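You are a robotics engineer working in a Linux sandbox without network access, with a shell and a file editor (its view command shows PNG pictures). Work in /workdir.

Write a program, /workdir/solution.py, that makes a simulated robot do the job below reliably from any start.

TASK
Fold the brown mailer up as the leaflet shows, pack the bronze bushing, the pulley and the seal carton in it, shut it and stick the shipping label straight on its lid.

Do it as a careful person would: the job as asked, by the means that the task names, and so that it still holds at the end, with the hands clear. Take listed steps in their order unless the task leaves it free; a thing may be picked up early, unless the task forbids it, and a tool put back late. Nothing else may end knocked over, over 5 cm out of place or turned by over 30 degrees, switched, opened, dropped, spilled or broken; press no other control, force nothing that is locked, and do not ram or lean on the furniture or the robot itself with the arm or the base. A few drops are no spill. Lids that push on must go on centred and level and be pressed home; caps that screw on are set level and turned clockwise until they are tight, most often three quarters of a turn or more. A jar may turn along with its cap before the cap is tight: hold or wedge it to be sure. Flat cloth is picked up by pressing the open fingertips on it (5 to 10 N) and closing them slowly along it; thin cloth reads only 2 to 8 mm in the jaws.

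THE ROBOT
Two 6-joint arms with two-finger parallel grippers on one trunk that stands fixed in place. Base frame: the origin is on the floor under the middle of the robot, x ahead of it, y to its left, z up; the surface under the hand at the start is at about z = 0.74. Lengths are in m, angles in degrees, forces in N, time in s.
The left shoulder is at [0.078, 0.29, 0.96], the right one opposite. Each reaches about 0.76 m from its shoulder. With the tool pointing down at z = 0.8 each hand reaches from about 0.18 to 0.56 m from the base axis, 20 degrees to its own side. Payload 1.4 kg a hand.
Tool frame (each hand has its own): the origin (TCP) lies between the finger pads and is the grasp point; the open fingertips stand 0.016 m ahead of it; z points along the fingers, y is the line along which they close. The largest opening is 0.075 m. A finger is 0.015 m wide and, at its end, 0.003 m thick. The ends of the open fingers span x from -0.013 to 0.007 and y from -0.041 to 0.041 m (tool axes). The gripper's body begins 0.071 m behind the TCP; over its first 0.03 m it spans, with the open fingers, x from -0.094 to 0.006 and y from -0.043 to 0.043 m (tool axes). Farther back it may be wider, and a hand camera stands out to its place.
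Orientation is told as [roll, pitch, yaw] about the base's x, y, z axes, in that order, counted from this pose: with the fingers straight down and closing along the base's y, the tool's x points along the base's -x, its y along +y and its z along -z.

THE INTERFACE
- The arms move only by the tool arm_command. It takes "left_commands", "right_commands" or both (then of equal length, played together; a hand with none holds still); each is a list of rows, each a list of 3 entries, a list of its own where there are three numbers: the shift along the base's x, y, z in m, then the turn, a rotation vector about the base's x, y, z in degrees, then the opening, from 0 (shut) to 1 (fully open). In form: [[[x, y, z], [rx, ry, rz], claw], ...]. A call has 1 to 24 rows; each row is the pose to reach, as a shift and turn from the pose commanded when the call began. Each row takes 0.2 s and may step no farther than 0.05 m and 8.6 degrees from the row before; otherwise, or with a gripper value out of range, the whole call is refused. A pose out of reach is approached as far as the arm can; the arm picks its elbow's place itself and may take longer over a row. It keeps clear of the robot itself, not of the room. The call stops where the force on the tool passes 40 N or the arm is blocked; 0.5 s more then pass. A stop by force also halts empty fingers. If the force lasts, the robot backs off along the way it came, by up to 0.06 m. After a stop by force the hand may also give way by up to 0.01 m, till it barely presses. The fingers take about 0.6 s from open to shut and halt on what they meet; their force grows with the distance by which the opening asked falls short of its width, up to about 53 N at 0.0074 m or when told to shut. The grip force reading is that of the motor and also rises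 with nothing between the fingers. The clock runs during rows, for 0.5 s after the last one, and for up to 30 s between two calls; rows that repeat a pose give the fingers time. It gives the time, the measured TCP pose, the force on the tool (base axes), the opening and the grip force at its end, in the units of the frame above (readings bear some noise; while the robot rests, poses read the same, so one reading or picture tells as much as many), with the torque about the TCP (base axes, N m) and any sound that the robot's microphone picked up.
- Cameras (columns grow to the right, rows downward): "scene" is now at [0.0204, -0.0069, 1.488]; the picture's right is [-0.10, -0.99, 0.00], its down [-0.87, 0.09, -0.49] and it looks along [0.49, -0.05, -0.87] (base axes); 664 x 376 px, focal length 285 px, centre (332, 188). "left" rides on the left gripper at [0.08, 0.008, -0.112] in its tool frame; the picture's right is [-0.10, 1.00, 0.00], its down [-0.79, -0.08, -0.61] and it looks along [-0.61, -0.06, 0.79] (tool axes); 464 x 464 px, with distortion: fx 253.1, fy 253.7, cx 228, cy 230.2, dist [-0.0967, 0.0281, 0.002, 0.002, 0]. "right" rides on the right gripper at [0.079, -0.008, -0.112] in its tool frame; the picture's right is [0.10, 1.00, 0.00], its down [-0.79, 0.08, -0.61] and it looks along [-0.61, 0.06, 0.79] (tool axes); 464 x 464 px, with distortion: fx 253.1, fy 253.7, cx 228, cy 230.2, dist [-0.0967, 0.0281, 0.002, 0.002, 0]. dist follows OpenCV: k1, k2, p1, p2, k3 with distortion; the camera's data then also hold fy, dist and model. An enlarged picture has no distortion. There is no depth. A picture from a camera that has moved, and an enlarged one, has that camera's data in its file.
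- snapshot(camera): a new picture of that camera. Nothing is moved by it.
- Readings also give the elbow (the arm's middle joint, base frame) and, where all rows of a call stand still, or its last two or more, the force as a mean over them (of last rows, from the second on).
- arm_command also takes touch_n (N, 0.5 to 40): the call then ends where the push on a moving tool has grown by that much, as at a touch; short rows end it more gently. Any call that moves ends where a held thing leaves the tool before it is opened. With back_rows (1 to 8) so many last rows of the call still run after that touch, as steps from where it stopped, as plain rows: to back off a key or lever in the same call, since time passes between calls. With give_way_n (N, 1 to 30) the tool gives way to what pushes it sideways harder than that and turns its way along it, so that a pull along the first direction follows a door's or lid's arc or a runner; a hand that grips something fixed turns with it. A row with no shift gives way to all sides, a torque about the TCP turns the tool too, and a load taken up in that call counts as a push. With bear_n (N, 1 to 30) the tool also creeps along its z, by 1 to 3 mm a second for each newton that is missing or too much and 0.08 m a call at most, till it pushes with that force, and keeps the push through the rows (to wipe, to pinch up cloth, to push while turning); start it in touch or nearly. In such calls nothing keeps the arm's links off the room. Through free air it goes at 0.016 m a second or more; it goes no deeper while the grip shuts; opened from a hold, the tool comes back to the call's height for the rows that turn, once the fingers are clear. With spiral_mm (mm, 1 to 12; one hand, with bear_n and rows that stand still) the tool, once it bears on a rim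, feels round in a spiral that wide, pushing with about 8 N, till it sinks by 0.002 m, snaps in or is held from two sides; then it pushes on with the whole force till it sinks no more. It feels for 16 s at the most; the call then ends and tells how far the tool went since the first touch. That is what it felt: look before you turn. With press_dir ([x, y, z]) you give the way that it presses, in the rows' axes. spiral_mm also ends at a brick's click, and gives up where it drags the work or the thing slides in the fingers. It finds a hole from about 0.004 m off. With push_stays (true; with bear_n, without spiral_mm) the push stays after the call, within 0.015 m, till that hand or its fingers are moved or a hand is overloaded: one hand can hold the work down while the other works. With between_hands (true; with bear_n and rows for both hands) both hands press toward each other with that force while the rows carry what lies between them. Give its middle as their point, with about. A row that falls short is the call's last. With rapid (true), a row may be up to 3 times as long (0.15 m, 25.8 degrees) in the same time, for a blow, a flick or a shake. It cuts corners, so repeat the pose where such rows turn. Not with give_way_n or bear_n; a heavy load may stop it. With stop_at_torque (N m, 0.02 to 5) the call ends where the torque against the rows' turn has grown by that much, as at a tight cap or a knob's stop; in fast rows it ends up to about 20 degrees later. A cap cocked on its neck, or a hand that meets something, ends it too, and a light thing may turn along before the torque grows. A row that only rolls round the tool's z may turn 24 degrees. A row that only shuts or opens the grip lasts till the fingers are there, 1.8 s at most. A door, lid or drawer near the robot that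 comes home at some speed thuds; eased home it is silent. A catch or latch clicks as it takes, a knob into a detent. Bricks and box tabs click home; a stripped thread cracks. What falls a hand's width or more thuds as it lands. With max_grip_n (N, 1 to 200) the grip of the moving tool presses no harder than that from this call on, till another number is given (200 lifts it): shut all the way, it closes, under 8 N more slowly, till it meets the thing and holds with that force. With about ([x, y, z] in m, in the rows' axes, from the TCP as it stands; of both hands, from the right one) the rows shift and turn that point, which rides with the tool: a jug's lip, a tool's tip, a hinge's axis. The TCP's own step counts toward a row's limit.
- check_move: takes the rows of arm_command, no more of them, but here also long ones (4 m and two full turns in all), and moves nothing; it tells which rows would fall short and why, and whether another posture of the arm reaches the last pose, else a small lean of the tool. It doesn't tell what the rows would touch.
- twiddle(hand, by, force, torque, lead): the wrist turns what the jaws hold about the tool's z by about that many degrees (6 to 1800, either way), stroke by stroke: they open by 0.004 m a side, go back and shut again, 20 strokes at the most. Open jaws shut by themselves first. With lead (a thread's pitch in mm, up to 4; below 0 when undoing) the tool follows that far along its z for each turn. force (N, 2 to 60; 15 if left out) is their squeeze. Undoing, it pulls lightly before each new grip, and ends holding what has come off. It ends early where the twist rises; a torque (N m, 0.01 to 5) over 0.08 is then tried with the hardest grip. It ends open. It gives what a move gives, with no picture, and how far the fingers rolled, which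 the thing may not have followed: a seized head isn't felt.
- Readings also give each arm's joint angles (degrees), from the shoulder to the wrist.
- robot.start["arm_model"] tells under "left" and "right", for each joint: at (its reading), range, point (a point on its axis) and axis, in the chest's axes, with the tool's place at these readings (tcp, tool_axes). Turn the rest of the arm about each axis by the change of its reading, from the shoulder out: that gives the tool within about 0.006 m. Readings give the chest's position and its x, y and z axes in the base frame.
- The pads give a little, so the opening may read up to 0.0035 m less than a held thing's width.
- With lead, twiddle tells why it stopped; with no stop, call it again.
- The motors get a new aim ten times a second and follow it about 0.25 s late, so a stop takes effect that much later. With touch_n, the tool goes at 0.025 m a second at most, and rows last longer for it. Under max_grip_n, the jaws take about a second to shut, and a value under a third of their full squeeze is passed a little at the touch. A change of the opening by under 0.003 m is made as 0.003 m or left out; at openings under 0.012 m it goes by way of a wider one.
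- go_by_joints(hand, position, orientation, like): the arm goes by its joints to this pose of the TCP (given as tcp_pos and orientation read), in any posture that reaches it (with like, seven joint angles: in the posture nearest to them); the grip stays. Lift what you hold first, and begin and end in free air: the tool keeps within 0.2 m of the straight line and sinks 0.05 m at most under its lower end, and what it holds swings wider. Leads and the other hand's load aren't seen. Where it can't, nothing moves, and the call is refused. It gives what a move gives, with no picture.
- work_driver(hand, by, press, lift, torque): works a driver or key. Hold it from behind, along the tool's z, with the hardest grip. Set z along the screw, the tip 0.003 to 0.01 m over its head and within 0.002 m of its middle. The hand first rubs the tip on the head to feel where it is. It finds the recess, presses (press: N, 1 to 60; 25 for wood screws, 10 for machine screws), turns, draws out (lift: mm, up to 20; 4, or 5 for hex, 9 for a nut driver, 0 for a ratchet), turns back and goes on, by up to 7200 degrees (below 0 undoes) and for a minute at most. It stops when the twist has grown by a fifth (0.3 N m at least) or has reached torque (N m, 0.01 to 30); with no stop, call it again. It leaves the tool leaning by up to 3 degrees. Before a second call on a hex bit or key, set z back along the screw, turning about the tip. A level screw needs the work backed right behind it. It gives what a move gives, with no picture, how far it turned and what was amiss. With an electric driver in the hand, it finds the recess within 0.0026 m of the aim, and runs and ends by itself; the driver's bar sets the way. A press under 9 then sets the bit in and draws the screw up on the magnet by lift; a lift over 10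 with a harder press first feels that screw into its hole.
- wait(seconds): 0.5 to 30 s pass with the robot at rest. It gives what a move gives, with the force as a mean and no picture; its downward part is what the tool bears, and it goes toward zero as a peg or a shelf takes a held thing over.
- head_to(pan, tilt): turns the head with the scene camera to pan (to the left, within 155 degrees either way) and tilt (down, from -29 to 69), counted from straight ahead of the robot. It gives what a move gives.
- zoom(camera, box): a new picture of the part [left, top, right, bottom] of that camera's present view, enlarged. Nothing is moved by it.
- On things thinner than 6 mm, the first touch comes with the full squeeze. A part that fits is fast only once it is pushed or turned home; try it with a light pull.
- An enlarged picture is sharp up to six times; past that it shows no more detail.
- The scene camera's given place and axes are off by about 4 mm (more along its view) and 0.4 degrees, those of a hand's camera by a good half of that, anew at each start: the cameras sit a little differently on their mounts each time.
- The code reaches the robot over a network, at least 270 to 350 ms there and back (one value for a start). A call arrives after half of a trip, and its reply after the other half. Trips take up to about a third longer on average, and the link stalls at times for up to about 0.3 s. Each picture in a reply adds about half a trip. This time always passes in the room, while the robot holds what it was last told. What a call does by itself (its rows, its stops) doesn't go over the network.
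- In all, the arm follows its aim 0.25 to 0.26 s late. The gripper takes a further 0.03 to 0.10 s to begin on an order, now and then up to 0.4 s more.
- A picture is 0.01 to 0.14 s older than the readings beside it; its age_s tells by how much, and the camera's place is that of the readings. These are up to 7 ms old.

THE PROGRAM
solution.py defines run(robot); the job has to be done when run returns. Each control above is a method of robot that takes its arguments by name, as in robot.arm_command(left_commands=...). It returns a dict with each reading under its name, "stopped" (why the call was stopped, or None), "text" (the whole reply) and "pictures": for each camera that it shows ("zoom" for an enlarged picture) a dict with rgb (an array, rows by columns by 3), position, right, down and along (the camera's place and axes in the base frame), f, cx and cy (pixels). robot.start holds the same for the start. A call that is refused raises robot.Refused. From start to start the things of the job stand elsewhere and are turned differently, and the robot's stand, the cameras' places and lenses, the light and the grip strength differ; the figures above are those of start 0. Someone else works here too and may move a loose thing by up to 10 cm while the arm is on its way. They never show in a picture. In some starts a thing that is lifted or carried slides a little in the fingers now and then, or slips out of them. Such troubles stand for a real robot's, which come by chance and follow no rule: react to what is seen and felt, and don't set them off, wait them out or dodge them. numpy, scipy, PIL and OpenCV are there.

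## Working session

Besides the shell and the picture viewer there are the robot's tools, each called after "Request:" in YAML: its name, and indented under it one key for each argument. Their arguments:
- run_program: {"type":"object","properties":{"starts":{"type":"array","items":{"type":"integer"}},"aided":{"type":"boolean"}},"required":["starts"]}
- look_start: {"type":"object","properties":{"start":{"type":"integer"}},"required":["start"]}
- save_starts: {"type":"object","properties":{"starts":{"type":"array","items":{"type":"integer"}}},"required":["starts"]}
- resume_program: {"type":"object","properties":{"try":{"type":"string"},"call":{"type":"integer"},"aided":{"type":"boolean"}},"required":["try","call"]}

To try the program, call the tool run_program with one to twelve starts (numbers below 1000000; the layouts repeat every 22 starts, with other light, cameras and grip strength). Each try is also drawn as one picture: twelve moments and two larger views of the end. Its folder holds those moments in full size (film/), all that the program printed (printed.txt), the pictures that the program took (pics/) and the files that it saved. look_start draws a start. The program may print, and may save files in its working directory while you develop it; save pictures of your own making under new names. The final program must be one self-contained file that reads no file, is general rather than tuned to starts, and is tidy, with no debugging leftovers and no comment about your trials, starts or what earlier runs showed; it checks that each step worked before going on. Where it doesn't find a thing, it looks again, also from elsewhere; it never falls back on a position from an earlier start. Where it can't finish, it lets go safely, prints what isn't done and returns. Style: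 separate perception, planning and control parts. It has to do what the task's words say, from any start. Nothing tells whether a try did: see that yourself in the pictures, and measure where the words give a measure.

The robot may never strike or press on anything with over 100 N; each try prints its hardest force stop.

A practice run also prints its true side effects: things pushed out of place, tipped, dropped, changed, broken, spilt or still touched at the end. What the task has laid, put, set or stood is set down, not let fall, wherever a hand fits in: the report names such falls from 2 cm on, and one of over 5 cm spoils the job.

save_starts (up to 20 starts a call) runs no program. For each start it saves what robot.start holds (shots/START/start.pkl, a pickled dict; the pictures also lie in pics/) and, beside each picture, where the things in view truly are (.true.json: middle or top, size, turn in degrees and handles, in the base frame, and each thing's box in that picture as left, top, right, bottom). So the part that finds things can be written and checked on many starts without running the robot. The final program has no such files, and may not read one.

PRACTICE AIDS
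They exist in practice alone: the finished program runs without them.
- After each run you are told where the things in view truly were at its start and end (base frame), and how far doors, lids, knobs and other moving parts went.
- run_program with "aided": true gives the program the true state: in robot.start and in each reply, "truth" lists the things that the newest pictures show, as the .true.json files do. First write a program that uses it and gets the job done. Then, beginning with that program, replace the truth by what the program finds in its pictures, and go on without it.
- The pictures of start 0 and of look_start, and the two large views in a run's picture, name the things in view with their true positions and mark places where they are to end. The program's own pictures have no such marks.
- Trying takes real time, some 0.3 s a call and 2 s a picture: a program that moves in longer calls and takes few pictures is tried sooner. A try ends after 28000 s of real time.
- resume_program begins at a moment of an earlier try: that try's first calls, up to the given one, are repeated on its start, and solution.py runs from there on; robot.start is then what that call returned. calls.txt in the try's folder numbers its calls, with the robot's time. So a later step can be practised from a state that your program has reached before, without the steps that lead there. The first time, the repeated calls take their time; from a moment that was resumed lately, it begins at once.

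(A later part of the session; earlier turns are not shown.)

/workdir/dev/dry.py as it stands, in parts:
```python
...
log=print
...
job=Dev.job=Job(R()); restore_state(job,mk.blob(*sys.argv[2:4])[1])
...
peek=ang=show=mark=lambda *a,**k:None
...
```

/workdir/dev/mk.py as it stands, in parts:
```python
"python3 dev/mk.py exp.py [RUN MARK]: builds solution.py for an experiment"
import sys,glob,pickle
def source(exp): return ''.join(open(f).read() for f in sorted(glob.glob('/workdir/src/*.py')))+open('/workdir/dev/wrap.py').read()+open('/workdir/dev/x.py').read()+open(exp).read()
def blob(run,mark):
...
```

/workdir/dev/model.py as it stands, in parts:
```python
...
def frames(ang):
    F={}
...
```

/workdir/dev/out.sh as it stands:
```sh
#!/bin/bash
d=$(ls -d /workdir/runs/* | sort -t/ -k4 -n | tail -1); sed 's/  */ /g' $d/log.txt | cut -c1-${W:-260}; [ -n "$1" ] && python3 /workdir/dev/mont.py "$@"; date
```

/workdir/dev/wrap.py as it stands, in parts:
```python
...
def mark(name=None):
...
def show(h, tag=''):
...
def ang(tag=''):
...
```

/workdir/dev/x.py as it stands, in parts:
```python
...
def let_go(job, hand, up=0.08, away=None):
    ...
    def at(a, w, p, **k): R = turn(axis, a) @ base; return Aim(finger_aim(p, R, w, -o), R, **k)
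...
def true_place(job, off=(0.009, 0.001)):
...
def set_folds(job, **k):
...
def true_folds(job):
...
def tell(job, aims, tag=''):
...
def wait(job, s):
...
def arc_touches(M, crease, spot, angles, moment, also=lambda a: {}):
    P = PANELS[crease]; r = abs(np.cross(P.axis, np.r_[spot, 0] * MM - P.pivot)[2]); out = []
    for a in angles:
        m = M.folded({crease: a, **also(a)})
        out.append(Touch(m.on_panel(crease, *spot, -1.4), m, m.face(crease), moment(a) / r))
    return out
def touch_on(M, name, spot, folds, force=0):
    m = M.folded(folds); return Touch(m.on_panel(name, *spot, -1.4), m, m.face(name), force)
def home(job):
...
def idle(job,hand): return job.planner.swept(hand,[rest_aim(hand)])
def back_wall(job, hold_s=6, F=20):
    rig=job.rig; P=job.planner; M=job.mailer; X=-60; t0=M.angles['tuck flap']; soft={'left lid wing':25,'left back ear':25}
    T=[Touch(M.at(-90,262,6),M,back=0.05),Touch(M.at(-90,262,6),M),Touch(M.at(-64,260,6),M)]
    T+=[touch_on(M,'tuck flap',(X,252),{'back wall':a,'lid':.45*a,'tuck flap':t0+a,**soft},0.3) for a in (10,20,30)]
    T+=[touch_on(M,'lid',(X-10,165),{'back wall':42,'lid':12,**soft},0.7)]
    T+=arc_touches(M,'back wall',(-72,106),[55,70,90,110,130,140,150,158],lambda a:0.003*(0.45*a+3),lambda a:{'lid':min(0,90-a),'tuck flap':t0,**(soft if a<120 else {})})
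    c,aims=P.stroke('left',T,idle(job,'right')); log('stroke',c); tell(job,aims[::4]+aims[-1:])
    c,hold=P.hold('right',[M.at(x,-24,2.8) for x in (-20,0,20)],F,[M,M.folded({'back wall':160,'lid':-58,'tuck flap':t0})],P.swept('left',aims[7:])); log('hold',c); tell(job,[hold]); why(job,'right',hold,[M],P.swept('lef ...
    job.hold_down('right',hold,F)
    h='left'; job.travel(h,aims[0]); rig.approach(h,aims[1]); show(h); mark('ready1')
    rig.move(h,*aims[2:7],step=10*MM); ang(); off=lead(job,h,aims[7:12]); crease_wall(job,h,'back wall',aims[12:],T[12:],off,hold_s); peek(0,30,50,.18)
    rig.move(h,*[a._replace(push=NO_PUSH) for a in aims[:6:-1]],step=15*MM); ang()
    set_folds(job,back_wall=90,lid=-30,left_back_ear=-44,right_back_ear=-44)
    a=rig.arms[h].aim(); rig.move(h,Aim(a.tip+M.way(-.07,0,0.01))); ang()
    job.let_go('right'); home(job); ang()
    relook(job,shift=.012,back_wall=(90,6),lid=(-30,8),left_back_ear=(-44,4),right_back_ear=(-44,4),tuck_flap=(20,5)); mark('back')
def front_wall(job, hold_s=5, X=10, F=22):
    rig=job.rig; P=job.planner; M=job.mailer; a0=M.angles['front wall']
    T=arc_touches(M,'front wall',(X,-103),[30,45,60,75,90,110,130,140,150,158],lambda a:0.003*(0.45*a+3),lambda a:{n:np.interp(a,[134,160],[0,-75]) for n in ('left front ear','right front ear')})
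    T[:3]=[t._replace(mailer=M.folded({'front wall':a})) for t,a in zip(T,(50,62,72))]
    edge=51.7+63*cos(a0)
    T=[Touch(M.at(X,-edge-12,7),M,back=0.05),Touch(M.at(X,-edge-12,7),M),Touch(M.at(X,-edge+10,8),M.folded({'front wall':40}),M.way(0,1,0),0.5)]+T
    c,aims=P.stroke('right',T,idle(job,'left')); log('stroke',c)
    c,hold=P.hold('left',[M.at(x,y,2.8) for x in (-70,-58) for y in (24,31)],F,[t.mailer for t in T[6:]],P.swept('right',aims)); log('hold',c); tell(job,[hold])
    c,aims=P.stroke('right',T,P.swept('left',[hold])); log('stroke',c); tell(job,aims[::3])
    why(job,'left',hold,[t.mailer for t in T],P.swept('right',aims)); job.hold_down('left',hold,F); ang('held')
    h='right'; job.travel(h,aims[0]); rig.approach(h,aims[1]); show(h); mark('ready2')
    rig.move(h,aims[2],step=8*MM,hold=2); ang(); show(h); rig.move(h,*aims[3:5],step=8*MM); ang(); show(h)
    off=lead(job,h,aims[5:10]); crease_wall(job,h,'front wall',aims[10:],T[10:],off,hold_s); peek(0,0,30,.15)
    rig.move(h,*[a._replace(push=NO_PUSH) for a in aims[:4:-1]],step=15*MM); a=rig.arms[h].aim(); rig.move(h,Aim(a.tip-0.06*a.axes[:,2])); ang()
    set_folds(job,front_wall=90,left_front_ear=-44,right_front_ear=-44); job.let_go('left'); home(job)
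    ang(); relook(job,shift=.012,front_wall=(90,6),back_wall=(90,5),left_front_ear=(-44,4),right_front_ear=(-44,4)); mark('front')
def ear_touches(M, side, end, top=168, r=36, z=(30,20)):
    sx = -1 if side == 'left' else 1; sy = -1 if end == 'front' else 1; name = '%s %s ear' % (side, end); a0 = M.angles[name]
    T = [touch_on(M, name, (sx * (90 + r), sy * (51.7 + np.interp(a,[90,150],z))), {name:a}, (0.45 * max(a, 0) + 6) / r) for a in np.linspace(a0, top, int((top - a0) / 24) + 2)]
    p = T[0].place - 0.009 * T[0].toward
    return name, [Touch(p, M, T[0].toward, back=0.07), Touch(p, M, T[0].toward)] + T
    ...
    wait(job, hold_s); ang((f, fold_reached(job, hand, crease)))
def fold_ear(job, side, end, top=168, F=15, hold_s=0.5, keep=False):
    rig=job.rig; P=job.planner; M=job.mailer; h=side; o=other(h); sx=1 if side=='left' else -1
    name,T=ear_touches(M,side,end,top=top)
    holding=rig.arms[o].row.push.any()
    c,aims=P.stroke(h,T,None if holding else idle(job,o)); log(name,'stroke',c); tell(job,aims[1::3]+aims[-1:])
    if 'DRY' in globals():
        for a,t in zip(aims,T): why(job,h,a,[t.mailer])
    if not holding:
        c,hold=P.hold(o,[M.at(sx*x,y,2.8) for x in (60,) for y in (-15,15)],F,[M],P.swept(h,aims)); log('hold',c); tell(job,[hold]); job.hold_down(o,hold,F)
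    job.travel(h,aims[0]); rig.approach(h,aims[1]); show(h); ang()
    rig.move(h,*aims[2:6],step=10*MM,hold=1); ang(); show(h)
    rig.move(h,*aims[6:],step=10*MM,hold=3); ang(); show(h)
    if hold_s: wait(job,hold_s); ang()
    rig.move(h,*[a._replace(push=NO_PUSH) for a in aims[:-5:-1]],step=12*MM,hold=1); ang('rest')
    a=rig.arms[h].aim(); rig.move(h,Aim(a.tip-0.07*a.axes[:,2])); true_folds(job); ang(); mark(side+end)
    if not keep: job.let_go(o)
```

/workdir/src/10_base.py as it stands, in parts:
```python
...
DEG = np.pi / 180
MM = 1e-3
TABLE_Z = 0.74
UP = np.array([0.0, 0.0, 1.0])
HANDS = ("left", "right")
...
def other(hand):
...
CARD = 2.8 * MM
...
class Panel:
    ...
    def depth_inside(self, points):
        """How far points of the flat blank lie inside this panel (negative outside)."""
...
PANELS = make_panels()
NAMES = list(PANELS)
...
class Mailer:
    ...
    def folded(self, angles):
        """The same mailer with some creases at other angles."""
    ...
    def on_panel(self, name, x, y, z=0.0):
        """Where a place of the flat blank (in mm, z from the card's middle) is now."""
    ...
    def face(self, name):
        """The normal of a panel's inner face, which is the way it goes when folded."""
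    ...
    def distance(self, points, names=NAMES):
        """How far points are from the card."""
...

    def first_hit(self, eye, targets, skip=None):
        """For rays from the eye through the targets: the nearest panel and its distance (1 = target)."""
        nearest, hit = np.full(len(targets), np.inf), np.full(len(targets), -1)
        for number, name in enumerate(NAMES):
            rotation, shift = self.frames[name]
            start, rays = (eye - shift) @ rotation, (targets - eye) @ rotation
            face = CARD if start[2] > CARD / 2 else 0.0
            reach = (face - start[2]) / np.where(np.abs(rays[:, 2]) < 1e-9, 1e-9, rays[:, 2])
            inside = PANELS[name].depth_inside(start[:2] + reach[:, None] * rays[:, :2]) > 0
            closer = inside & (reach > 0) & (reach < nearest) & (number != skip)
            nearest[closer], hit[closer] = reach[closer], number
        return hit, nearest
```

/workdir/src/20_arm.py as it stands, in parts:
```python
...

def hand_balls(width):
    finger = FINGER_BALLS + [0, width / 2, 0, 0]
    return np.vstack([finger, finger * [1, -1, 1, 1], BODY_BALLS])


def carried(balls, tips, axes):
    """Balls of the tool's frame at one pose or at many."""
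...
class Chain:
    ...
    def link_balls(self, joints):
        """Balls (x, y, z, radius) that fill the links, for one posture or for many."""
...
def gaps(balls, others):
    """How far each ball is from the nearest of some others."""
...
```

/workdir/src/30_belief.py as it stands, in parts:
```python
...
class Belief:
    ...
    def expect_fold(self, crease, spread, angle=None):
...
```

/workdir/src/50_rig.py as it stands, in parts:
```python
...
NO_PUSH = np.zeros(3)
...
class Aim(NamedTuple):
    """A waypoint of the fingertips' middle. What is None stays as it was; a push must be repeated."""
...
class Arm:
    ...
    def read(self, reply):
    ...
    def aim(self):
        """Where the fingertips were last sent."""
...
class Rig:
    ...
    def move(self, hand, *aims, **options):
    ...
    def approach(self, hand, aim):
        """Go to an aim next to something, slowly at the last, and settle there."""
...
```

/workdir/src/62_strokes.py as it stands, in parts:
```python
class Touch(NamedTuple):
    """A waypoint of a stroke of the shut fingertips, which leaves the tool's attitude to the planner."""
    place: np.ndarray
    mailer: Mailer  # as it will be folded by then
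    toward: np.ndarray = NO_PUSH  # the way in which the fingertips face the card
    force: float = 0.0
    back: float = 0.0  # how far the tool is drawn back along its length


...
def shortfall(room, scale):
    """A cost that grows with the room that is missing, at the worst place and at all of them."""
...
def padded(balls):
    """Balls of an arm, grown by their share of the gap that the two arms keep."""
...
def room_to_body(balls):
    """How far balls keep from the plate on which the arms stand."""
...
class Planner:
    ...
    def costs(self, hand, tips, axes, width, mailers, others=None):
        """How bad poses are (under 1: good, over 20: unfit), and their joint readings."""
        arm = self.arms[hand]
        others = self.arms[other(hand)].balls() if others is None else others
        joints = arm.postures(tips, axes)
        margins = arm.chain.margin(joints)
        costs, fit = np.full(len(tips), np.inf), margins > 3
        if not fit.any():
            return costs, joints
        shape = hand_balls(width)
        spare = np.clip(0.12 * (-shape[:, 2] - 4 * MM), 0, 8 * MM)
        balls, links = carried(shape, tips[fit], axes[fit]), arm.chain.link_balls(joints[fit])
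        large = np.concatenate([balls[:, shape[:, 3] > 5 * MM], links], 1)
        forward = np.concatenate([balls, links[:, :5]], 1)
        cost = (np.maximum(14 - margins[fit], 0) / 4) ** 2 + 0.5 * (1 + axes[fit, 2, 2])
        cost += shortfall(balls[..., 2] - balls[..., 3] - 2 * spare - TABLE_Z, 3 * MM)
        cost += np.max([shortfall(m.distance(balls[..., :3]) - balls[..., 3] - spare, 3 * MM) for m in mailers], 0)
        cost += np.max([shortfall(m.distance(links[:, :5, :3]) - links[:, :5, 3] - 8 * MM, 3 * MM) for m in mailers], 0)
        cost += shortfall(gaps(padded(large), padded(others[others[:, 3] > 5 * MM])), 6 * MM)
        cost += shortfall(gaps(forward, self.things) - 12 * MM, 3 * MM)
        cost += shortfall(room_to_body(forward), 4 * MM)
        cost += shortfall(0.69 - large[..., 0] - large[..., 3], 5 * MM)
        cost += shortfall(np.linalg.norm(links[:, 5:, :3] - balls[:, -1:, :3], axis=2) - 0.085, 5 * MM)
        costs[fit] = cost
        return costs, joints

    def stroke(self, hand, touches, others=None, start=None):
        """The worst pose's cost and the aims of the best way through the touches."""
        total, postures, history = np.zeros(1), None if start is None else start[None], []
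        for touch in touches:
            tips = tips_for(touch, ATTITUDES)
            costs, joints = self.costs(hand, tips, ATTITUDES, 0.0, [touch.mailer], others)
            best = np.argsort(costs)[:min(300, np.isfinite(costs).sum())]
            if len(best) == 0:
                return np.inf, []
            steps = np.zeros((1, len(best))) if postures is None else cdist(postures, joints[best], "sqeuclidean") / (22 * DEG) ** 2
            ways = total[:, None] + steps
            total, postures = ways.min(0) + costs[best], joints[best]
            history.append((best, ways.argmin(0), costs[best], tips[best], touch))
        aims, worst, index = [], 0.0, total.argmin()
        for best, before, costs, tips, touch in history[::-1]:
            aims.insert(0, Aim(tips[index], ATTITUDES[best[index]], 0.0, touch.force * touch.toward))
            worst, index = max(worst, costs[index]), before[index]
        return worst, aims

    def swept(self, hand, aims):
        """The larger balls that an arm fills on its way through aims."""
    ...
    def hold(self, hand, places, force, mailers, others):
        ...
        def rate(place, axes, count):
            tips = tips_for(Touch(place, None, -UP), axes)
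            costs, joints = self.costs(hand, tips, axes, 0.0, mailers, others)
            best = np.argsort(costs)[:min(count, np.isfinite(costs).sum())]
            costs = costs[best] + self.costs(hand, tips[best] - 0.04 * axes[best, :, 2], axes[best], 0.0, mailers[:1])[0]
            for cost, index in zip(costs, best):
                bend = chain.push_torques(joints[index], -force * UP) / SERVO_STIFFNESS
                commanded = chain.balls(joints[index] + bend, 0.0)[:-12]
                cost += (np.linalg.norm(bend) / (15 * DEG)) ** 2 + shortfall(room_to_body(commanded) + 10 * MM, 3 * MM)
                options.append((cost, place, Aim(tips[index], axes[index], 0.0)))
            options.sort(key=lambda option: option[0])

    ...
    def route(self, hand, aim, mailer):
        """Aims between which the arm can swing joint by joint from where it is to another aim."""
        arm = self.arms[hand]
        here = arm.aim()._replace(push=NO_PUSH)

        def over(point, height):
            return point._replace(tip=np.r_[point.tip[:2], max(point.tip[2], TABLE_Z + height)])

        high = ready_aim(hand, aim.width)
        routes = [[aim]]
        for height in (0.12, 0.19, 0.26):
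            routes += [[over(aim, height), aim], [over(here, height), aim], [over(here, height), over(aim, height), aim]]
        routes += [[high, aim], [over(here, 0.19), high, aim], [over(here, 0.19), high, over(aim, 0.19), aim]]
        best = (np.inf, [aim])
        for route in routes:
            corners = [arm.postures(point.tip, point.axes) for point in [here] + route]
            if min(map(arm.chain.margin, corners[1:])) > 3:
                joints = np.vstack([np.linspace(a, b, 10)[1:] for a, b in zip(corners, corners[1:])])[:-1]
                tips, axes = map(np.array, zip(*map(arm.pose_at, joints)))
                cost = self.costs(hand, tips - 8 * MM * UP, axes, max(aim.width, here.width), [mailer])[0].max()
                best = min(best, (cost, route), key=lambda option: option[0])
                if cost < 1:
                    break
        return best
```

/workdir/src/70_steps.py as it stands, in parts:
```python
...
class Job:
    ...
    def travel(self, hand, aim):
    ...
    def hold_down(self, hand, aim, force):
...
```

View /workdir/tmp/a.png

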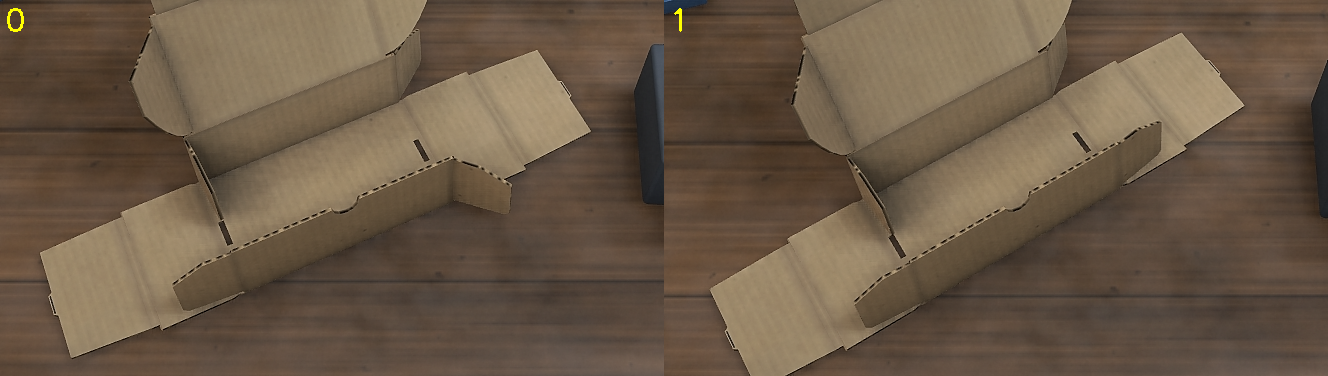

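```bash
cd /workdir && python3 - <<'E'
s=open('src/62_strokes.py').read()
s=s.replace('''            steps = np.zeros((1, len(best))) if postures is None else cdist(postures, joints[best], "sqeuclidean") / (22 * DEG) ** 2
''','''            steps = np.zeros((1, len(best))) if postures is None else cdist(postures, joints[best]) / DEG
            steps = (steps / 22) ** 2 + (np.maximum(steps - 28, 0) / 4) ** 2
''').replace("[:min(300, np","[:min(500, np")
open('src/62_strokes.py','w').write(s)
s=open('dev/x.py').read()
a=s.index('def ear_touches'); b=s.index('def why')
s=s[:a]+'''def ear_touches(M, side, end, top=168, r=36):
    sx = -1 if side == 'left' else 1; sy = -1 if end == 'front' else 1; name = '%s %s ear' % (side, end); a0 = M.angles[name]
    T = [touch_on(M, name, (sx * (90 + r), sy * (51.7 + np.interp(a,[0,90,150],[16,30,20]))), {name:a}, (0.45 * max(a, 0) + 6) / r) for a in np.linspace(a0, top, int((top - a0) / 14) + 2)]
    p = T[0].place - 0.011 * T[0].toward
    return name, [Touch(p, M, T[0].toward, back=0.07), Touch(p, M, T[0].toward)] + T
'''+s[b:]
a=s.index('def fold_ear')
s=s[:a]+'''def nudge(job, h, wall, x, to):
    rig=job.rig; P=job.planner; M=job.mailer; sy=-1 if wall=='front wall' else 1; a0=M.angles[wall]; s=np.sign(to-a0)
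    T=[]
    for a in (a0-s*14, a0, to):
        m=M.folded({wall:a}); T.append(Touch(m.on_panel(wall,x,sy*100,-1.4*s), M.folded({wall:min(a,a0) if s<0 else max(a,a0)}), s*m.face(wall), 1.0*(a==to)))
    T=[T[0]._replace(back=0.05)]+T
    c,aims=P.stroke(h,T); log('nudge',c); tell(job,aims[1:2])
    job.travel(h,aims[0]); rig.approach(h,aims[1]); rig.move(h,*aims[2:],step=5*MM,hold=2); ang('nudged'); show(h); rig.move(h,aims[1],aims[0],step=10*MM); true_folds(job); ang()
def fold_ear(job, side, end, top=168, F=15, hold_s=0.5, keep=False):
    rig=job.rig; P=job.planner; M=job.mailer; h=side; o=other(h); sx=1 if side=='left' else -1; wall=end+' wall'
    name,T=ear_touches(M,side,end,top=top)
    if not rig.arms[o].row.push.any():
        c,aims=P.stroke(h,T,idle(job,o))
        c,hold=P.hold(o,[M.at(sx*x,y,2.8) for x in (60,) for y in (-15,15)],F,[M],P.swept(h,aims)); log('hold',c); tell(job,[hold]); job.hold_down(o,hold,F)
    if M.angles[wall]>90: nudge(job,h,wall,-sx*55,74)
    if 'DRY' not in globals(): true_place(job)
    M=job.mailer; name,T=ear_touches(M,side,end,top=top); c,aims=P.stroke(h,T); log(name,'stroke',c); tell(job,aims[1::5]+aims[-1:])
    job.travel(h,aims[0]); rig.approach(h,aims[1]); show(h); ang()
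    rig.move(h,*aims[2:9],step=10*MM,hold=1); ang(); show(h)
    rig.move(h,*aims[9:13],step=10*MM,hold=1); ang(); show(h)
    rig.move(h,*aims[13:],step=10*MM,hold=3); ang(); show(h)
    if hold_s: wait(job,hold_s)
    rig.move(h,*[a._replace(push=NO_PUSH) for a in aims[:-8:-1]],step=12*MM,hold=1)
    a=rig.arms[h].aim(); rig.move(h,Aim(a.tip-0.07*a.axes[:,2])); true_folds(job); ang('rest'); mark(side+end)
    if 'DRY' in globals(): job.belief.expect_fold(name,1,92)
    if not keep: job.let_go(o)
'''
open('dev/x.py','w').write(s)
E
cat > dev/e20.py <<'E'
def exp(job):
    for side in HANDS:
        fold_ear(job,side,'back',keep=True)
        fold_ear(job,side,'front')
        home(job); peek(0,0,30,.15); mark(side+'ears')
E
python3 dev/dry.py dev/e20.py 047 front | sed 's/  */ /g' | grep -v why; python3 dev/mk.py dev/e20.py 047 front
```

```text
hold 0.2069208155736566
 [55. 16. 5.] lean 20 to -20 cam [ 0.9 -0.2 -0.3]
 route right 1 0.0
nudge 0.5682034040794243
 [-55. 30. 46.] lean 31 to -157 cam [-0.4 0.9 0. ]
 route left 1 0.1
 ! 143 ['left'] 3 rows gap 33 margin 31 low 96 [array([ 38.9, 18.5, 140.6, -6.1, 93. , -86.7])]
 ! 144 ['left'] 6 rows gap 22 margin 27 low 96 [array([ 34.1, 19.9, 137.9, -4.9, 90.6, -90.9])]
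 ! 145 ['left'] 8 rows gap 26 margin 28 low 96 [array([ 39.3, 4.8, 143.4, 4.8, 93.2, -86.5])]
left back ear stroke 1.7314665447811768
 [-109. 89. 17.] lean 22 to 130 cam [ 0. -1. 0.3]
 [-126. 48. 17.] lean 28 to 150 cam [ 0.5 -0.7 0.4]
 [-99. 20. 31.] lean 41 to -117 cam [ 0.4 -0.8 -0.4]
 [-60. 32. 18.] lean 51 to -110 cam [ 0.2 -0.7 -0.7]
 [-55. 40. 18.] lean 51 to -110 cam [ 0.2 -0.7 -0.7]
 route left 2 0.1
 ! 152 ['left'] 9 rows gap 29 margin 26 low 25 [array([ 43. , 28.8, 141.4, -22.4, 131.1, 66.7])]
 ! 153 ['left'] 11 rows gap 29 margin 22 low 24 [array([ 36.1, 15.1, 153.2, -17.9, 116.3, 83.3])]
nudge 0.5082375258646433
 [-54. -30. 45.] lean 58 to 153 cam [-0.6 -0.2 -0.7]
 route left 2 9.9
 ! 158 ['left'] 3 rows gap 37 margin 36 low 38 [array([ 18.2, 27.1, 137.9, -12.9, 39.7, -19.6])]
 ! 159 ['left'] 7 rows gap 32 margin 32 low 40 [array([ 23.2, 23.9, 143. , -19.8, 42.5, -13.1])]
 ! 160 ['left'] 10 rows gap 33 margin 26 low 38 [array([ 17. , 8.6, 149.2, -9.8, 50.2, -22.5])]
left front ear stroke 5.799571562095974
 [-100. -88. 21.] lean 13 to -112 cam [-1. 0.3 -0. ]
 [-122. -52. 17.] lean 13 to -112 cam [-0.8 0.5 0. ]
 [-104. -16. 21.] lean 46 to 178 cam [-0.7 0.2 -0.7]
 [-64. -23. 17.] lean 52 to 165 cam [-0.6 -0.2 -0.7]
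 [-53. -36. 22.] lean 52 to 165 cam [-0.6 -0.4 -0.6]
 route left 2 0.2
 ! 167 ['left'] 15 rows gap 30 margin 21 low 19 [array([ 23. , 28.6, 145. , -29.6, 53.7, 1.6])]
 ! 168 ['left'] 16 rows gap 31 margin 21 low 19 [array([ 23.4, 18.2, 154.5, -28.6, 65.5, -20.4])]
 route left 1 0.1
 route right 1 0.0
hold 0.11069568943996803
 [-56. -14. 4.] lean 11 to 179 cam [-0.9 -0.4 -0.2]
 route left 2 0.4
nudge 0.5669806230277681
 [53. 34. 46.] lean 42 to -65 cam [-0.9 -0.4 0. ]
 route right 1 0.1
 ! 177 ['right'] 14 rows gap 38 margin 19 low 113 [array([ 25.9, 28.6, 120.1, -4.4, 68.6, 69.5])]
 ! 178 ['right'] 2 rows gap 34 margin 47 low 87 [array([ 27.7, 35.9, 115.6, -7.7, 69.7, 71. ])]
 ! 179 ['right'] 3 rows gap 34 margin 46 low 76 [array([ 28.5, 39. , 113.3, -8.8, 70.2, 71.6])]
 ! 180 ['right'] 7 rows gap 31 margin 46 low 64 [array([ 26. , 45.6, 107.6, -16.8, 59.2, 57.3])]
 ! 181 ['right'] 9 rows gap 34 margin 46 low 68 [array([ 25.9, 28.6, 120.1, -4.4, 68.6, 69.5])]
right back ear stroke 6.663249795875013
 [110. 90. 22.] lean 65 to -30 cam [-0.4 -0.9 -0.2]
 [128. 50. 20.] lean 65 to -30 cam [-0.4 -0.9 -0.2]
 [101. 19. 27.] lean 46 to -45 cam [-0.7 -0.7 0.1]
 [58. 31. 19.] lean 46 to -45 cam [-0.7 -0.7 0.1]
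 [54. 39. 20.] lean 46 to -45 cam [-0.8 -0.5 0.3]
 route right 1 0.3
 ! 187 ['right'] 8 rows gap 36 margin 48 low 25 [array([ 23.5, 51. , 101.9, -2.7, 53.4, 70.5])]
 ! 188 ['right'] 10 rows gap 36 margin 48 low 25 [array([ 17.5, 48.1, 101.5, 4.7, 50.4, 45.9])]
nudge 1.800540892325637
 [ 58. -26. 45.] lean 21 to -7 cam [-0.7 -0.6 0.2]
 route right 1 0.1
 ! 192 ['right'] 3 rows gap 38 margin 34 low 91 [array([27.9, 50.5, 78.7, 51.9, 68.8, 46.6])]
 ! 193 ['right'] 7 rows gap 29 margin 22 low 95 [array([30.7, 50.8, 76.5, 61.8, 76.5, 48.3])]
 ! 194 ['right'] 9 rows gap 32 margin 27 low 91 [array([25.7, 46.5, 74.7, 60.8, 68.8, 44.2])]
right front ear stroke 11.398430253808103
 [104. -86. 19.] lean 43 to -150 cam [-0.8 0.1 -0.6]
 [130. -49. 18.] lean 27 to -125 cam [-1. -0. -0.3]
 [108. -16. 23.] lean 17 to -60 cam [-1. -0.1 0.1]
 [ 66. -20. 18.] lean 44 to -12 cam [-0.6 -0.7 0.4]
 [ 58. -34. 18.] lean 28 to 13 cam [-0.7 -0.6 0.4]
 route right 1 0.1
 ! 195 ['right'] 10 rows gap 34 margin 19 low 128 [array([ 49.8, 11.2, 133.7, 20.2, 121.5, 99.2])]
 ! 198 ['right'] 14 rows gap 39 margin 21 low 46 [array([ 24.5, 32.7, 118.3, 8.7, 87.2, 79.3])]
 ! 199 ['right'] 8 rows gap 37 margin 37 low 60 [array([ 20.9, 43.5, 100.9, 25.2, 67.2, 77.7])]
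 route left 2 0.1
 route right 1 0.0
ok 206
047_start5 call 137
```

Request:
resume_program:
  try: "047_start5"
  call: 137
  aided: true

```text
start 5: the program ran to its end; ended at 581 s after 80 calls; force stops 0; side effects: none; picture: runs/050_start5/film.png
truly, at the start (base frame, m): brown mailer middle [0.353, 0.16, 0.741], turned -91.0 degrees; bronze bushing middle [0.293, 0.471, 0.749], turned 61.0 degrees; brown mailer inside top [0.357, 0.16, 0.743], turned -91.0 degrees; pulley middle [0.457, 0.446, 0.748], turned 45.0 degrees; seal carton middle [0.604, 0.357, 0.748], turned 109.0 degrees; shipping label middle [0.375, -0.267, 0.815], turned -94.0 degrees; label feeder middle [0.423, -0.27, 0.777], turned -94.0 degrees; brown mailer left front ear middle [0.274, 0.275, 0.741], turned to -0.0 degrees (shut 90.0, open 0.0); brown mailer left outer wall middle [0.356, 0.285, 0.741], turned to -0.0 degrees (shut 90.0, open 0.0); brown mailer left wall top middle [0.357, 0.32, 0.741], turned to -0.0 degrees (shut 90.0, open 0.0); brown mailer left inner wall middle [0.358, 0.354, 0.741], turned to -0.0 degrees (shut 90.0, open 0.0); brown mailer front wall middle [0.27, 0.162, 0.741], turned to 0.0 degrees (shut 90.0, open 0.0); brown mailer left back ear middle [0.437, 0.271, 0.741], turned to 0.0 degrees (shut 90.0, open 0.0); brown mailer back wall middle [0.436, 0.158, 0.741], turned to -0.0 degrees (shut 90.0, open 0.0); brown mailer right front ear middle [0.269, 0.05, 0.741], turned to -0.0 degrees (shut 90.0, open 0.0); brown mailer left lid wing middle [0.52, 0.261, 0.741], turned to 0.0 degrees (shut 90.0, open 0.0)
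truly, at the end (base frame, m): brown mailer middle [0.375, 0.046, 0.741], turned -58.0 degrees; bronze bushing middle [0.293, 0.471, 0.749], turned 61.0 degrees; brown mailer inside top [0.378, 0.048, 0.743], turned -58.0 degrees; pulley middle [0.457, 0.446, 0.748], turned 45.0 degrees; seal carton middle [0.604, 0.357, 0.748], turned 109.0 degrees; shipping label middle [0.375, -0.267, 0.815], turned -94.0 degrees; brown mailer left lid wing middle [0.391, 0.173, 0.852], turned to 43.4 degrees (shut 90.0, open 0.0); label feeder middle [0.423, -0.27, 0.777], turned -94.0 degrees; brown mailer left inner wall middle [0.272, 0.21, 0.742], turned to -0.0 degrees (shut 90.0, open 0.0); brown mailer left wall top middle [0.29, 0.181, 0.742], turned to -0.0 degrees (shut 90.0, open 0.0); brown mailer left back ear middle [0.357, 0.139, 0.775], turned to 94.1 degrees (shut 90.0, open 0.0); brown mailer left outer wall middle [0.308, 0.152, 0.742], turned to 0.0 degrees (shut 90.0, open 0.0); brown mailer left front ear middle [0.298, 0.101, 0.776], turned to 97.3 degrees (shut 90.0, open 0.0); brown mailer tuck flap middle [0.49, 0.118, 0.906], turned to 17.4 degrees (shut 90.0, open 0.0); brown mailer lid middle [0.454, 0.096, 0.842], turned to -30.0 degrees (shut 90.0, open 0.0); brown mailer back wall middle [0.423, 0.076, 0.773], turned to 80.5 degrees (shut 90.0, open 0.0)
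truly, parts that move: brown mailer left front ear turns from 90 (shut) to 0 (open) degrees: -0 at the start, -45 to 172 on the way, 97.3 at the end; brown mailer left outer wall turns from 90 (shut) to 0 (open) degrees: -0 at the start, -0 to -0 on the way, 0 at the end; brown mailer left wall top turns from 90 (shut) to 0 (open) degrees: -0 at the start, -0 to -0 on the way, -0 at the end; brown mailer left inner wall turns from 90 (shut) to 0 (open) degrees: -0 at the start, -0 to -0 on the way, -0 at the end; brown mailer front wall turns from 90 (shut) to 0 (open) degrees: 0 at the start, 0 to 96.4 on the way, 78.1 at the end; brown mailer left back ear turns from 90 (shut) to 0 (open) degrees: 0 at the start, -35.6 to 168.3 on the way, 94.1 at the end; brown mailer back wall turns from 90 (shut) to 0 (open) degrees: -0 at the start, -0 to 93.1 on the way, 80.5 at the end; brown mailer right front ear turns from 90 (shut) to 0 (open) degrees: -0 at the start, -45 to 172 on the way, 97.5 at the end
```

```bash
cd /workdir && dev/out.sh 2 664 1:3 | grep -v "lean\|route"
```

```text
hold 0.2069208155736566
nudge 0.38704257932966346
 #145 nudged [0.374, 0.046, 0.741] -58.0 0 {'bw': 80, 'fw': 96, 'lbe': -36, 'lW': -1, 'l': -31, 'rbe': -42, 'rfe': -45}
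 l tip [-56.3 52.8 45.1] lag [2.7 4. 2.3] F [-1.9 -2.4 2.2] w 0.0
 #146 [0.374, 0.046, 0.741] -58.0 0 {'bw': 80, 'fw': 96, 'lbe': -36, 'lfe': -45, 'lW': -1, 'rbe': -42, 'rfe': -45}
left back ear stroke 0.5918612333045031
 l tip [-108.6 90.9 6.7] lag [-1. 0.5 2.4] F [-0.1 -0.1 1. ] w 0.0
 #154 [0.374, 0.046, 0.741] -58.0 0 {'bw': 80, 'fw': 96, 'lbe': -36, 'lW': -1, 'rbe': -42, 'rfe': -45}
 #155 [0.374, 0.046, 0.741] -58.0 0 {'bw': 86, 'fw': 96, 'lbe': 36, 'lW': -1, 'rbe': -42, 'rfe': -45}
 l tip [-123.8 36. 19.7] lag [ 2.8 -1.8 4.2] F [-0.4 3.8 -2.2] w 0.0
 #156 [0.374, 0.046, 0.741] -58.0 0 {'bw': 93, 'fw': 96, 'lbe': 60, 'lfe': -45, 'lW': 74, 'rbe': -42, 'rfe': -45}
 l tip [-107.5 36.2 31.4] lag [ 16. -11.8 3.4] F [-4. 5. 0.6] w 0.0
 #157 [0.374, 0.046, 0.741] -58.0 0 {'bw': 80, 'fw': 96, 'lbe': 168, 'lfe': -45, 'lW': 80, 'rbe': -42, 'rfe': -45}
 l tip [-61.4 44.1 20.4] lag [ 6.5 -1.6 -0.1] F [-4.9 -3.1 3.2] w 0.0
 #160 rest [0.374, 0.046, 0.741] -58.0 0 {'bw': 80, 'fw': 96, 'lbe': 94, 'lfe': -45, 'lW': 44, 'rbe': -42, 'rfe': -45}
MARK leftback 160
nudge 1.4204307691243954
 #167 nudged [0.374, 0.046, 0.741] -58.0 0 {'bw': 80, 'fw': 81, 'lbe': 94, 'lfe': -45, 'rbe': -42, 'rfe': -45}
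 l tip [-55.9 -50.6 46.3] lag [ 1.4 -6.1 2.3] F [ 0.9 4.8 -0.7] w 0.0
 #168 [0.374, 0.046, 0.741] -58.0 0 {'bw': 80, 'fw': 81, 'lbe': 94, 'lfe': -45, 'rbe': -42, 'rfe': -45}
left front ear stroke 9.179868927420983
 l tip [-101.8 -93.3 7.6] lag [0.1 0.5 3.2] F [-1.3 0.5 1. ] w 0.0
 #173 [0.374, 0.046, 0.741] -58.0 0 {'bw': 80, 'fw': 81, 'lfe': -45, 'rbe': -42, 'rfe': -45}
 #174 [0.374, 0.046, 0.741] -58.0 0 {'bw': 80, 'fw': 88, 'lbe': 94, 'lfe': 27, 'rbe': -42, 'rfe': -45}
 l tip [-121. -40.9 24.6] lag [ 1.6 -0.7 1.3] F [ 1.7 -0.6 -1.9] w 0.0
 #175 [0.374, 0.046, 0.741] -58.0 0 {'bw': 80, 'fw': 92, 'lbe': 94, 'lfe': 73, 'rbe': -42, 'rfe': -45}
 l tip [-99.9 -24.8 32.4] lag [4.4 4.7 2. ] F [-2.7 -2. 0.7] w 0.0
 #176 [0.374, 0.046, 0.741] -58.0 0 {'bw': 80, 'fw': 81, 'lbe': 94, 'lfe': 172, 'rbe': -42, 'rfe': -45}
 l tip [-57.5 -44.1 19.7] lag [2.5 1.4 0.7] F [-1.7 0.8 0.9] w 0.0
 #179 rest [0.374, 0.046, 0.741] -58.0 0 {'bw': 80, 'fw': 81, 'lbe': 94, 'lfe': 97, 'lW': 44, 'rbe': -42, 'rfe': -45}
MARK leftfront 179
MARK leftears 184
hold 0.1118890847695983
right back ear stroke 7.841339512582279
 r tip [110.7 91.5 14.4] lag [-0.6 0.9 -0. ] F [-0.9 -3.3 1.7] w 0.0
 #194 [0.374, 0.046, 0.741] -58.0 0 {'bw': 83, 'fw': 81, 'lbe': 94, 'lfe': 97, 'rbe': -62}
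 #195 [0.374, 0.046, 0.741] -58.0 0 {'bw': 83, 'fw': 81, 'lbe': 94, 'lfe': 97, 'rbe': -42}
 r tip [117.5 34. 24. ] lag [4. 4.9 2.9] F [ 2.7 4.5 -2.2] w 0.0
 #196 [0.374, 0.046, 0.741] -58.0 0 {'bw': 83, 'fw': 81, 'lbe': 94, 'lfe': 97, 'rbe': -42, 'rfe': -45}
 r tip [82.8 23. 33.6] lag [7.5 2.2 1.9] F [ 1. 3.4 -1.8] w 0.0
 #197 [0.375, 0.046, 0.741] -58.0 0 {'bw': 80, 'fw': 81, 'lbe': 94, 'lfe': 97, 'l': -30, 'rbe': -42}
 r tip [55.1 50.3 26.5] lag [ 0.3 -7.1 -6.5] F [-0.8 -4.9 1.2] w 0.0
 #200 rest [0.375, 0.046, 0.741] -58.0 0 {'bw': 80, 'fw': 81, 'lbe': 94, 'lfe': 97, 'rfe': -45}
MARK rightback 200
right front ear stroke 0.4664164268042102
 r tip [103.6 -90.3 9.7] lag [ 0.7 -0.2 -0.9] F [ 1. -1.4 2.1] w 0.0
 #207 [0.375, 0.046, 0.741] -58.0 0 {'bw': 80, 'fw': 81, 'lbe': 94, 'lfe': 97, 'lW': 43, 'rfe': -45}
 #208 [0.375, 0.046, 0.741] -58.0 0 {'bw': 80, 'fw': 89, 'lbe': 94, 'lfe': 97, 'rfe': 23}
 r tip [123.5 -44.4 21.1] lag [2.8 4.5 2.9] F [ 0.1 -4.2 1. ] w 0.0
 #209 [0.375, 0.046, 0.741] -58.0 0 {'bw': 80, 'fw': 92, 'lbe': 94, 'lfe': 97, 'rbe': -42, 'rfe': 79}
 r tip [101. -26. 32.4] lag [-1.5 5.1 2.9] F [ 1. -3.6 0. ] w 0.0
 #210 [0.375, 0.046, 0.741] -58.0 0 {'bw': 80, 'fw': 73, 'lbe': 94, 'lfe': 97, 'lW': 43, 'rfe': 172}
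 r tip [ 54.2 -44.7 23.2] lag [ 2.4 5.8 -0.9] F [-0.8 -1. 1.6] w 0.0
 #213 rest [0.375, 0.046, 0.741] -58.0 0 {'bw': 80, 'fw': 78, 'lbe': 94, 'lfe': 97, 'lW': 43, 'l': -30, 'rfe': 98}
MARK rightfront 213
MARK rightears 217
calls 217 real 306 s
/workdir/runs/050_start5 3
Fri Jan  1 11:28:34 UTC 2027
```

View /workdir/tmp/a.png

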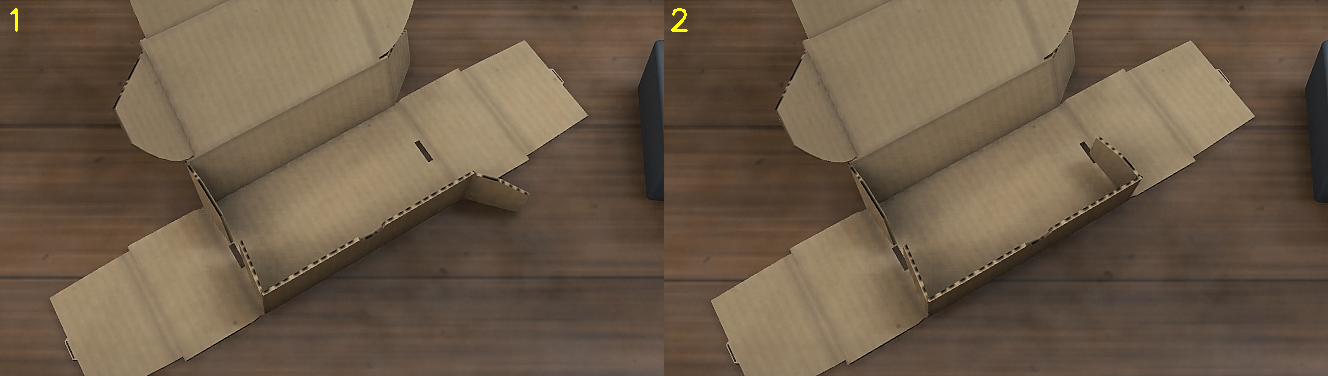

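```bash
cd /workdir && python3 - <<'E'
s=open('src/10_base.py').read()
s=s.replace('''    def first_hit(self''','''    def pierced(self, starts, ends, names=NAMES):
        """How deep straight rods go through the card."""
        deepest = np.zeros(starts.shape[:-1])
        for name in names:
            rotation, shift = self.frames[name]
            a, b = (starts - shift) @ rotation, (ends - shift) @ rotation
            through = (a[..., 2] - CARD / 2) * (b[..., 2] - CARD / 2) < 0
            a, b = a[through] - [0, 0, CARD / 2], b[through] - [0, 0, CARD / 2]
            crossing = a + (b - a) * (a[:, 2:] / (a[:, 2:] - b[:, 2:]))
            depth = np.minimum(PANELS[name].depth_inside(crossing[:, :2]), np.minimum(np.abs(a[:, 2]), np.abs(b[:, 2])))
            deepest[through] = np.maximum(deepest[through], depth)
        return deepest

    def first_hit(self''')
open('src/10_base.py','w').write(s)
s=open('src/20_arm.py').read()
s=s.replace('''def hand_balls(width):''','''FINGER_RODS = MM * np.array([[(6, 1, 0), (6, 20, -68)], [(0, 1, 0), (-70, 20, -68)], [(0, 0, -68), (-44, 0, -190)]])


def hand_rods(width):
    """Lines inside the fingers and the hand: their starts and their ends."""
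    finger = FINGER_RODS[:2] + [0, width / 2, 0]
    return np.swapaxes(np.vstack([finger, finger * [1, -1, 1], FINGER_RODS[2:]]), 0, 1)


def hand_balls(width):''')
open('src/20_arm.py','w').write(s)
s=open('src/62_strokes.py').read()
s=s.replace("    mailer: Mailer  # as it will be folded by then","    mailers: list  # the shapes that the mailer may have by then")
s=s.replace("0.0, [touch.mailer], others)","0.0, touch.mailers, others)")
a=s.index("        shape = hand_balls(width)"); b=s.index("    def stroke(")
s=s[:a]+'''        shape = hand_balls(width)
        spare = np.clip(0.12 * (-shape[:, 2] - 4 * MM), 0, 8 * MM)
        costs[fit] = (np.maximum(14 - margins[fit], 0) / 4) ** 2 + 0.5 * (1 + axes[fit, 2, 2])
        balls, links = carried(shape, tips[fit], axes[fit]), arm.chain.link_balls(joints[fit])
        numbers = np.flatnonzero(fit)

        def add(cost):
            """Add to the costs, and drop the poses that have become hopeless."""
            nonlocal numbers, balls, links
            costs[numbers] += cost
            keep = costs[numbers] < 40 + 2 * costs[numbers].min()
            costs[numbers[~keep]] += 1000
            numbers, balls, links = numbers[keep], balls[keep], links[keep]

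        def forward():
            return np.concatenate([balls, links[:, :5]], 1)

        def large():
            return np.concatenate([balls[:, shape[:, 3] > 5 * MM], links], 1)

        add(shortfall(balls[..., 2] - balls[..., 3] - 2 * spare - TABLE_Z, 3 * MM) + shortfall(room_to_body(forward()), 4 * MM)
            + shortfall(0.69 - large()[..., 0] - large()[..., 3], 5 * MM)
            + shortfall(np.linalg.norm(links[:, 5:, :3] - balls[:, -1:, :3], axis=2) - 0.085, 5 * MM))
        rods = [ends @ np.swapaxes(axes[numbers], 1, 2) + tips[numbers, None] for ends in hand_rods(width)]
        add(np.max([shortfall(-m.pierced(*rods), 1.5 * MM) for m in mailers], 0))
        spares = np.r_[spare, [8 * MM] * 5]
        add(np.max([shortfall(m.distance(forward()[..., :3]) - forward()[..., 3] - spares, 3 * MM) for m in mailers], 0))
        add(shortfall(gaps(padded(large()), padded(others[others[:, 3] > 5 * MM])), 6 * MM))
        add(shortfall(gaps(forward(), self.things) - 12 * MM, 3 * MM))
        return costs, joints

'''+s[b:]
s=s.replace("[:min(500, np.isfinite(costs).sum())]","[:min(500, (costs < 1000).sum())]").replace("[:min(count, np.isfinite(costs).sum())]","[:min(count, (costs < 1000).sum())]")
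s=s.replace("cost = self.costs(hand, tips - 8 * MM * UP, axes, max(aim.width, here.width), [mailer])[0].max()","cost = self.costs(hand, tips - 8 * MM * UP, axes, max(aim.width, here.width), [mailer])[0].max()")
open('src/62_strokes.py','w').write(s)

s=open('dev/x.py').read()
s=s.replace("out.append(Touch(m.on_panel(crease, *spot, -1.4), m, ","out.append(Touch(m.on_panel(crease, *spot, -1.4), [m], ").replace("return Touch(m.on_panel(name, *spot, -1.4), m, ","return Touch(m.on_panel(name, *spot, -1.4), [m], ")
s=s.replace(",M,back=0.05)",",[M],back=0.05)").replace("262,6),M)","262,6),[M])").replace("260,6),M)","260,6),[M])").replace("-12,7),M)","-12,7),[M])").replace("M.folded({'front wall':40}),","[M.folded({'front wall':40})],").replace("mailer=M.folded({'front wall':a}))","mailers=[M.folded({'front wall':a})])").replace("t.mailer for","t.mailers[0] for")
s=s.replace("M.folded({wall:min(a,a0) if s<0 else max(a,a0)})","[M.folded({wall:min(a,a0) if s<0 else max(a,a0)})]")
a=s.index('def ear_touches'); b=s.index('def why')
s=s[:a]+'''def coming(touch, far=0.07): return [touch._replace(back=far*k, force=0) for k in (1, .65, .35, .15)]
def ear_touches(M, side, end, top=168, r=36):
    sx = -1 if side == 'left' else 1; sy = -1 if end == 'front' else 1; name = '%s %s ear' % (side, end); a0 = M.angles[name]; wall=end+' wall'; T=[]
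    for a in np.linspace(a0-32, top, int((top - a0+32) / 15) + 2):
        t = touch_on(M, name, (sx * (90 + r), sy * (51.7 + np.interp(a,[0,90,150],[17,30,20]))), {name:a}, (0.45 * max(a, 0) + 6) / r * (a>a0))
        ear = a + np.interp(a,[0,70],[32,0])
        T.append(t._replace(mailers=[M.folded({name:ear}), M.folded({name:ear, wall:np.interp(a,[0,50,110,150],[M.angles[wall],93,93,78])})][:1+(a>0)]))
    return name, coming(T[0]) + T
'''+s[b:]
a=s.index('    job.travel(h,aims[0]); rig.approach(h,aims[1]); show(h); ang()\n    rig.move(h,*aims[2:9]'); b=s.index("    if hold_s: wait(job,hold_s)\n")
s=s[:a]+'''    job.travel(h,aims[0]); rig.move(h,*aims[1:4]); rig.approach(h,aims[4]); show(h); ang()
    rig.move(h,*aims[5:12],step=10*MM,hold=1); ang(); show(h)
    rig.move(h,*aims[12:16],step=10*MM,hold=1); ang(); show(h)
    rig.move(h,*aims[16:],step=10*MM,hold=3); ang(); show(h)
'''+s[b:]
open('dev/x.py','w').write(s)
E
cat > dev/e21.py <<'E'
def exp(job):
    import time
    rig=job.rig; P=job.planner
    set_folds(job,front_wall=82,back_wall=82)
    for pose in ((.383,.047,-58),(.39,.03,-75),(.39,.02,-90),(.39,.02,-105)):
        job.belief.mean[[0,1,5]]=pose[0],pose[1],pose[2]*DEG; M=job.mailer; log(pose)
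        for side in HANDS:
            for end in ('front','back'):
                name,T=ear_touches(M,side,end); h=side
                t=time.time(); c,aims=P.stroke(h,T,idle(job,other(h))); t=time.time()-t
                log('  ',name,h,'%.1f'%(c),'%.1fs'%t)
                if end=='back' and pose[2]==-58: tell(job,aims[::3])
        P.things=np.array([[0,0,0,0.]])
E
time python3 dev/dry.py dev/e21.py 047 front | sed 's/  */ /g'
```

```text
(0.383, 0.047, -58)
 left front ear left 0.6 1.9s
 left back ear left 0.6 2.2s
 [-128. 105. 76.] lean 28 to 150 cam [ 0.5 -0.7 0.4]
 [-104. 91. 24.] lean 28 to 150 cam [ 0.5 -0.7 0.4]
 [-117. 80. 15.] lean 28 to 150 cam [ 0.7 -0.5 0.5]
 [-129. 57. 16.] lean 28 to 150 cam [ 0.7 -0.5 0.5]
 [-118. 33. 26.] lean 34 to 171 cam [ 0.7 -0.5 0.5]
 [-95. 24. 34.] lean 36 to -137 cam [ 0.7 -0.8 -0. ]
 [-67. 30. 25.] lean 41 to -117 cam [ 0.7 -0.7 -0.3]
 right front ear right 0.2 2.4s
 right back ear right 168.3 1.8s
 [145. 67. 61.] lean 50 to -25 cam [-0.7 -0.5 0.5]
 [101. 88. 25.] lean 31 to -20 cam [-0.9 -0.1 0.5]
 [112. 84. 16.] lean 21 to -7 cam [-0.9 0.2 0.3]
 [125. 60. 18.] lean 21 to -7 cam [-0.9 0.2 0.3]
 [125. 34. 25.] lean 21 to -7 cam [-0.9 0.2 0.3]
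 [103. 21. 33.] lean 21 to -7 cam [-0.9 0.2 0.3]
 [76. 21. 27.] lean 21 to -7 cam [-0.9 0.2 0.3]
 [59. 42. 20.] lean 31 to -20 cam [-0.8 0.2 0.5]
(0.39, 0.03, -75)
 left front ear left 0.6 2.0s
 left back ear left 0.5 2.1s
 right front ear right 0.4 2.1s
 right back ear right 25.8 2.0s
(0.39, 0.02, -90)
 left front ear left 0.4 1.9s
 left back ear left 1.4 2.1s
 right front ear right 0.4 2.1s
 right back ear right 0.6 2.2s
(0.39, 0.02, -105)
 left front ear left 1.2 2.2s
 left back ear left 17.9 1.9s
 right front ear right 1.5 1.8s
 right back ear right 0.2 2.3s
ok 137
real	0m34.267s
user	0m49.484s
sys	0m0.341s
```

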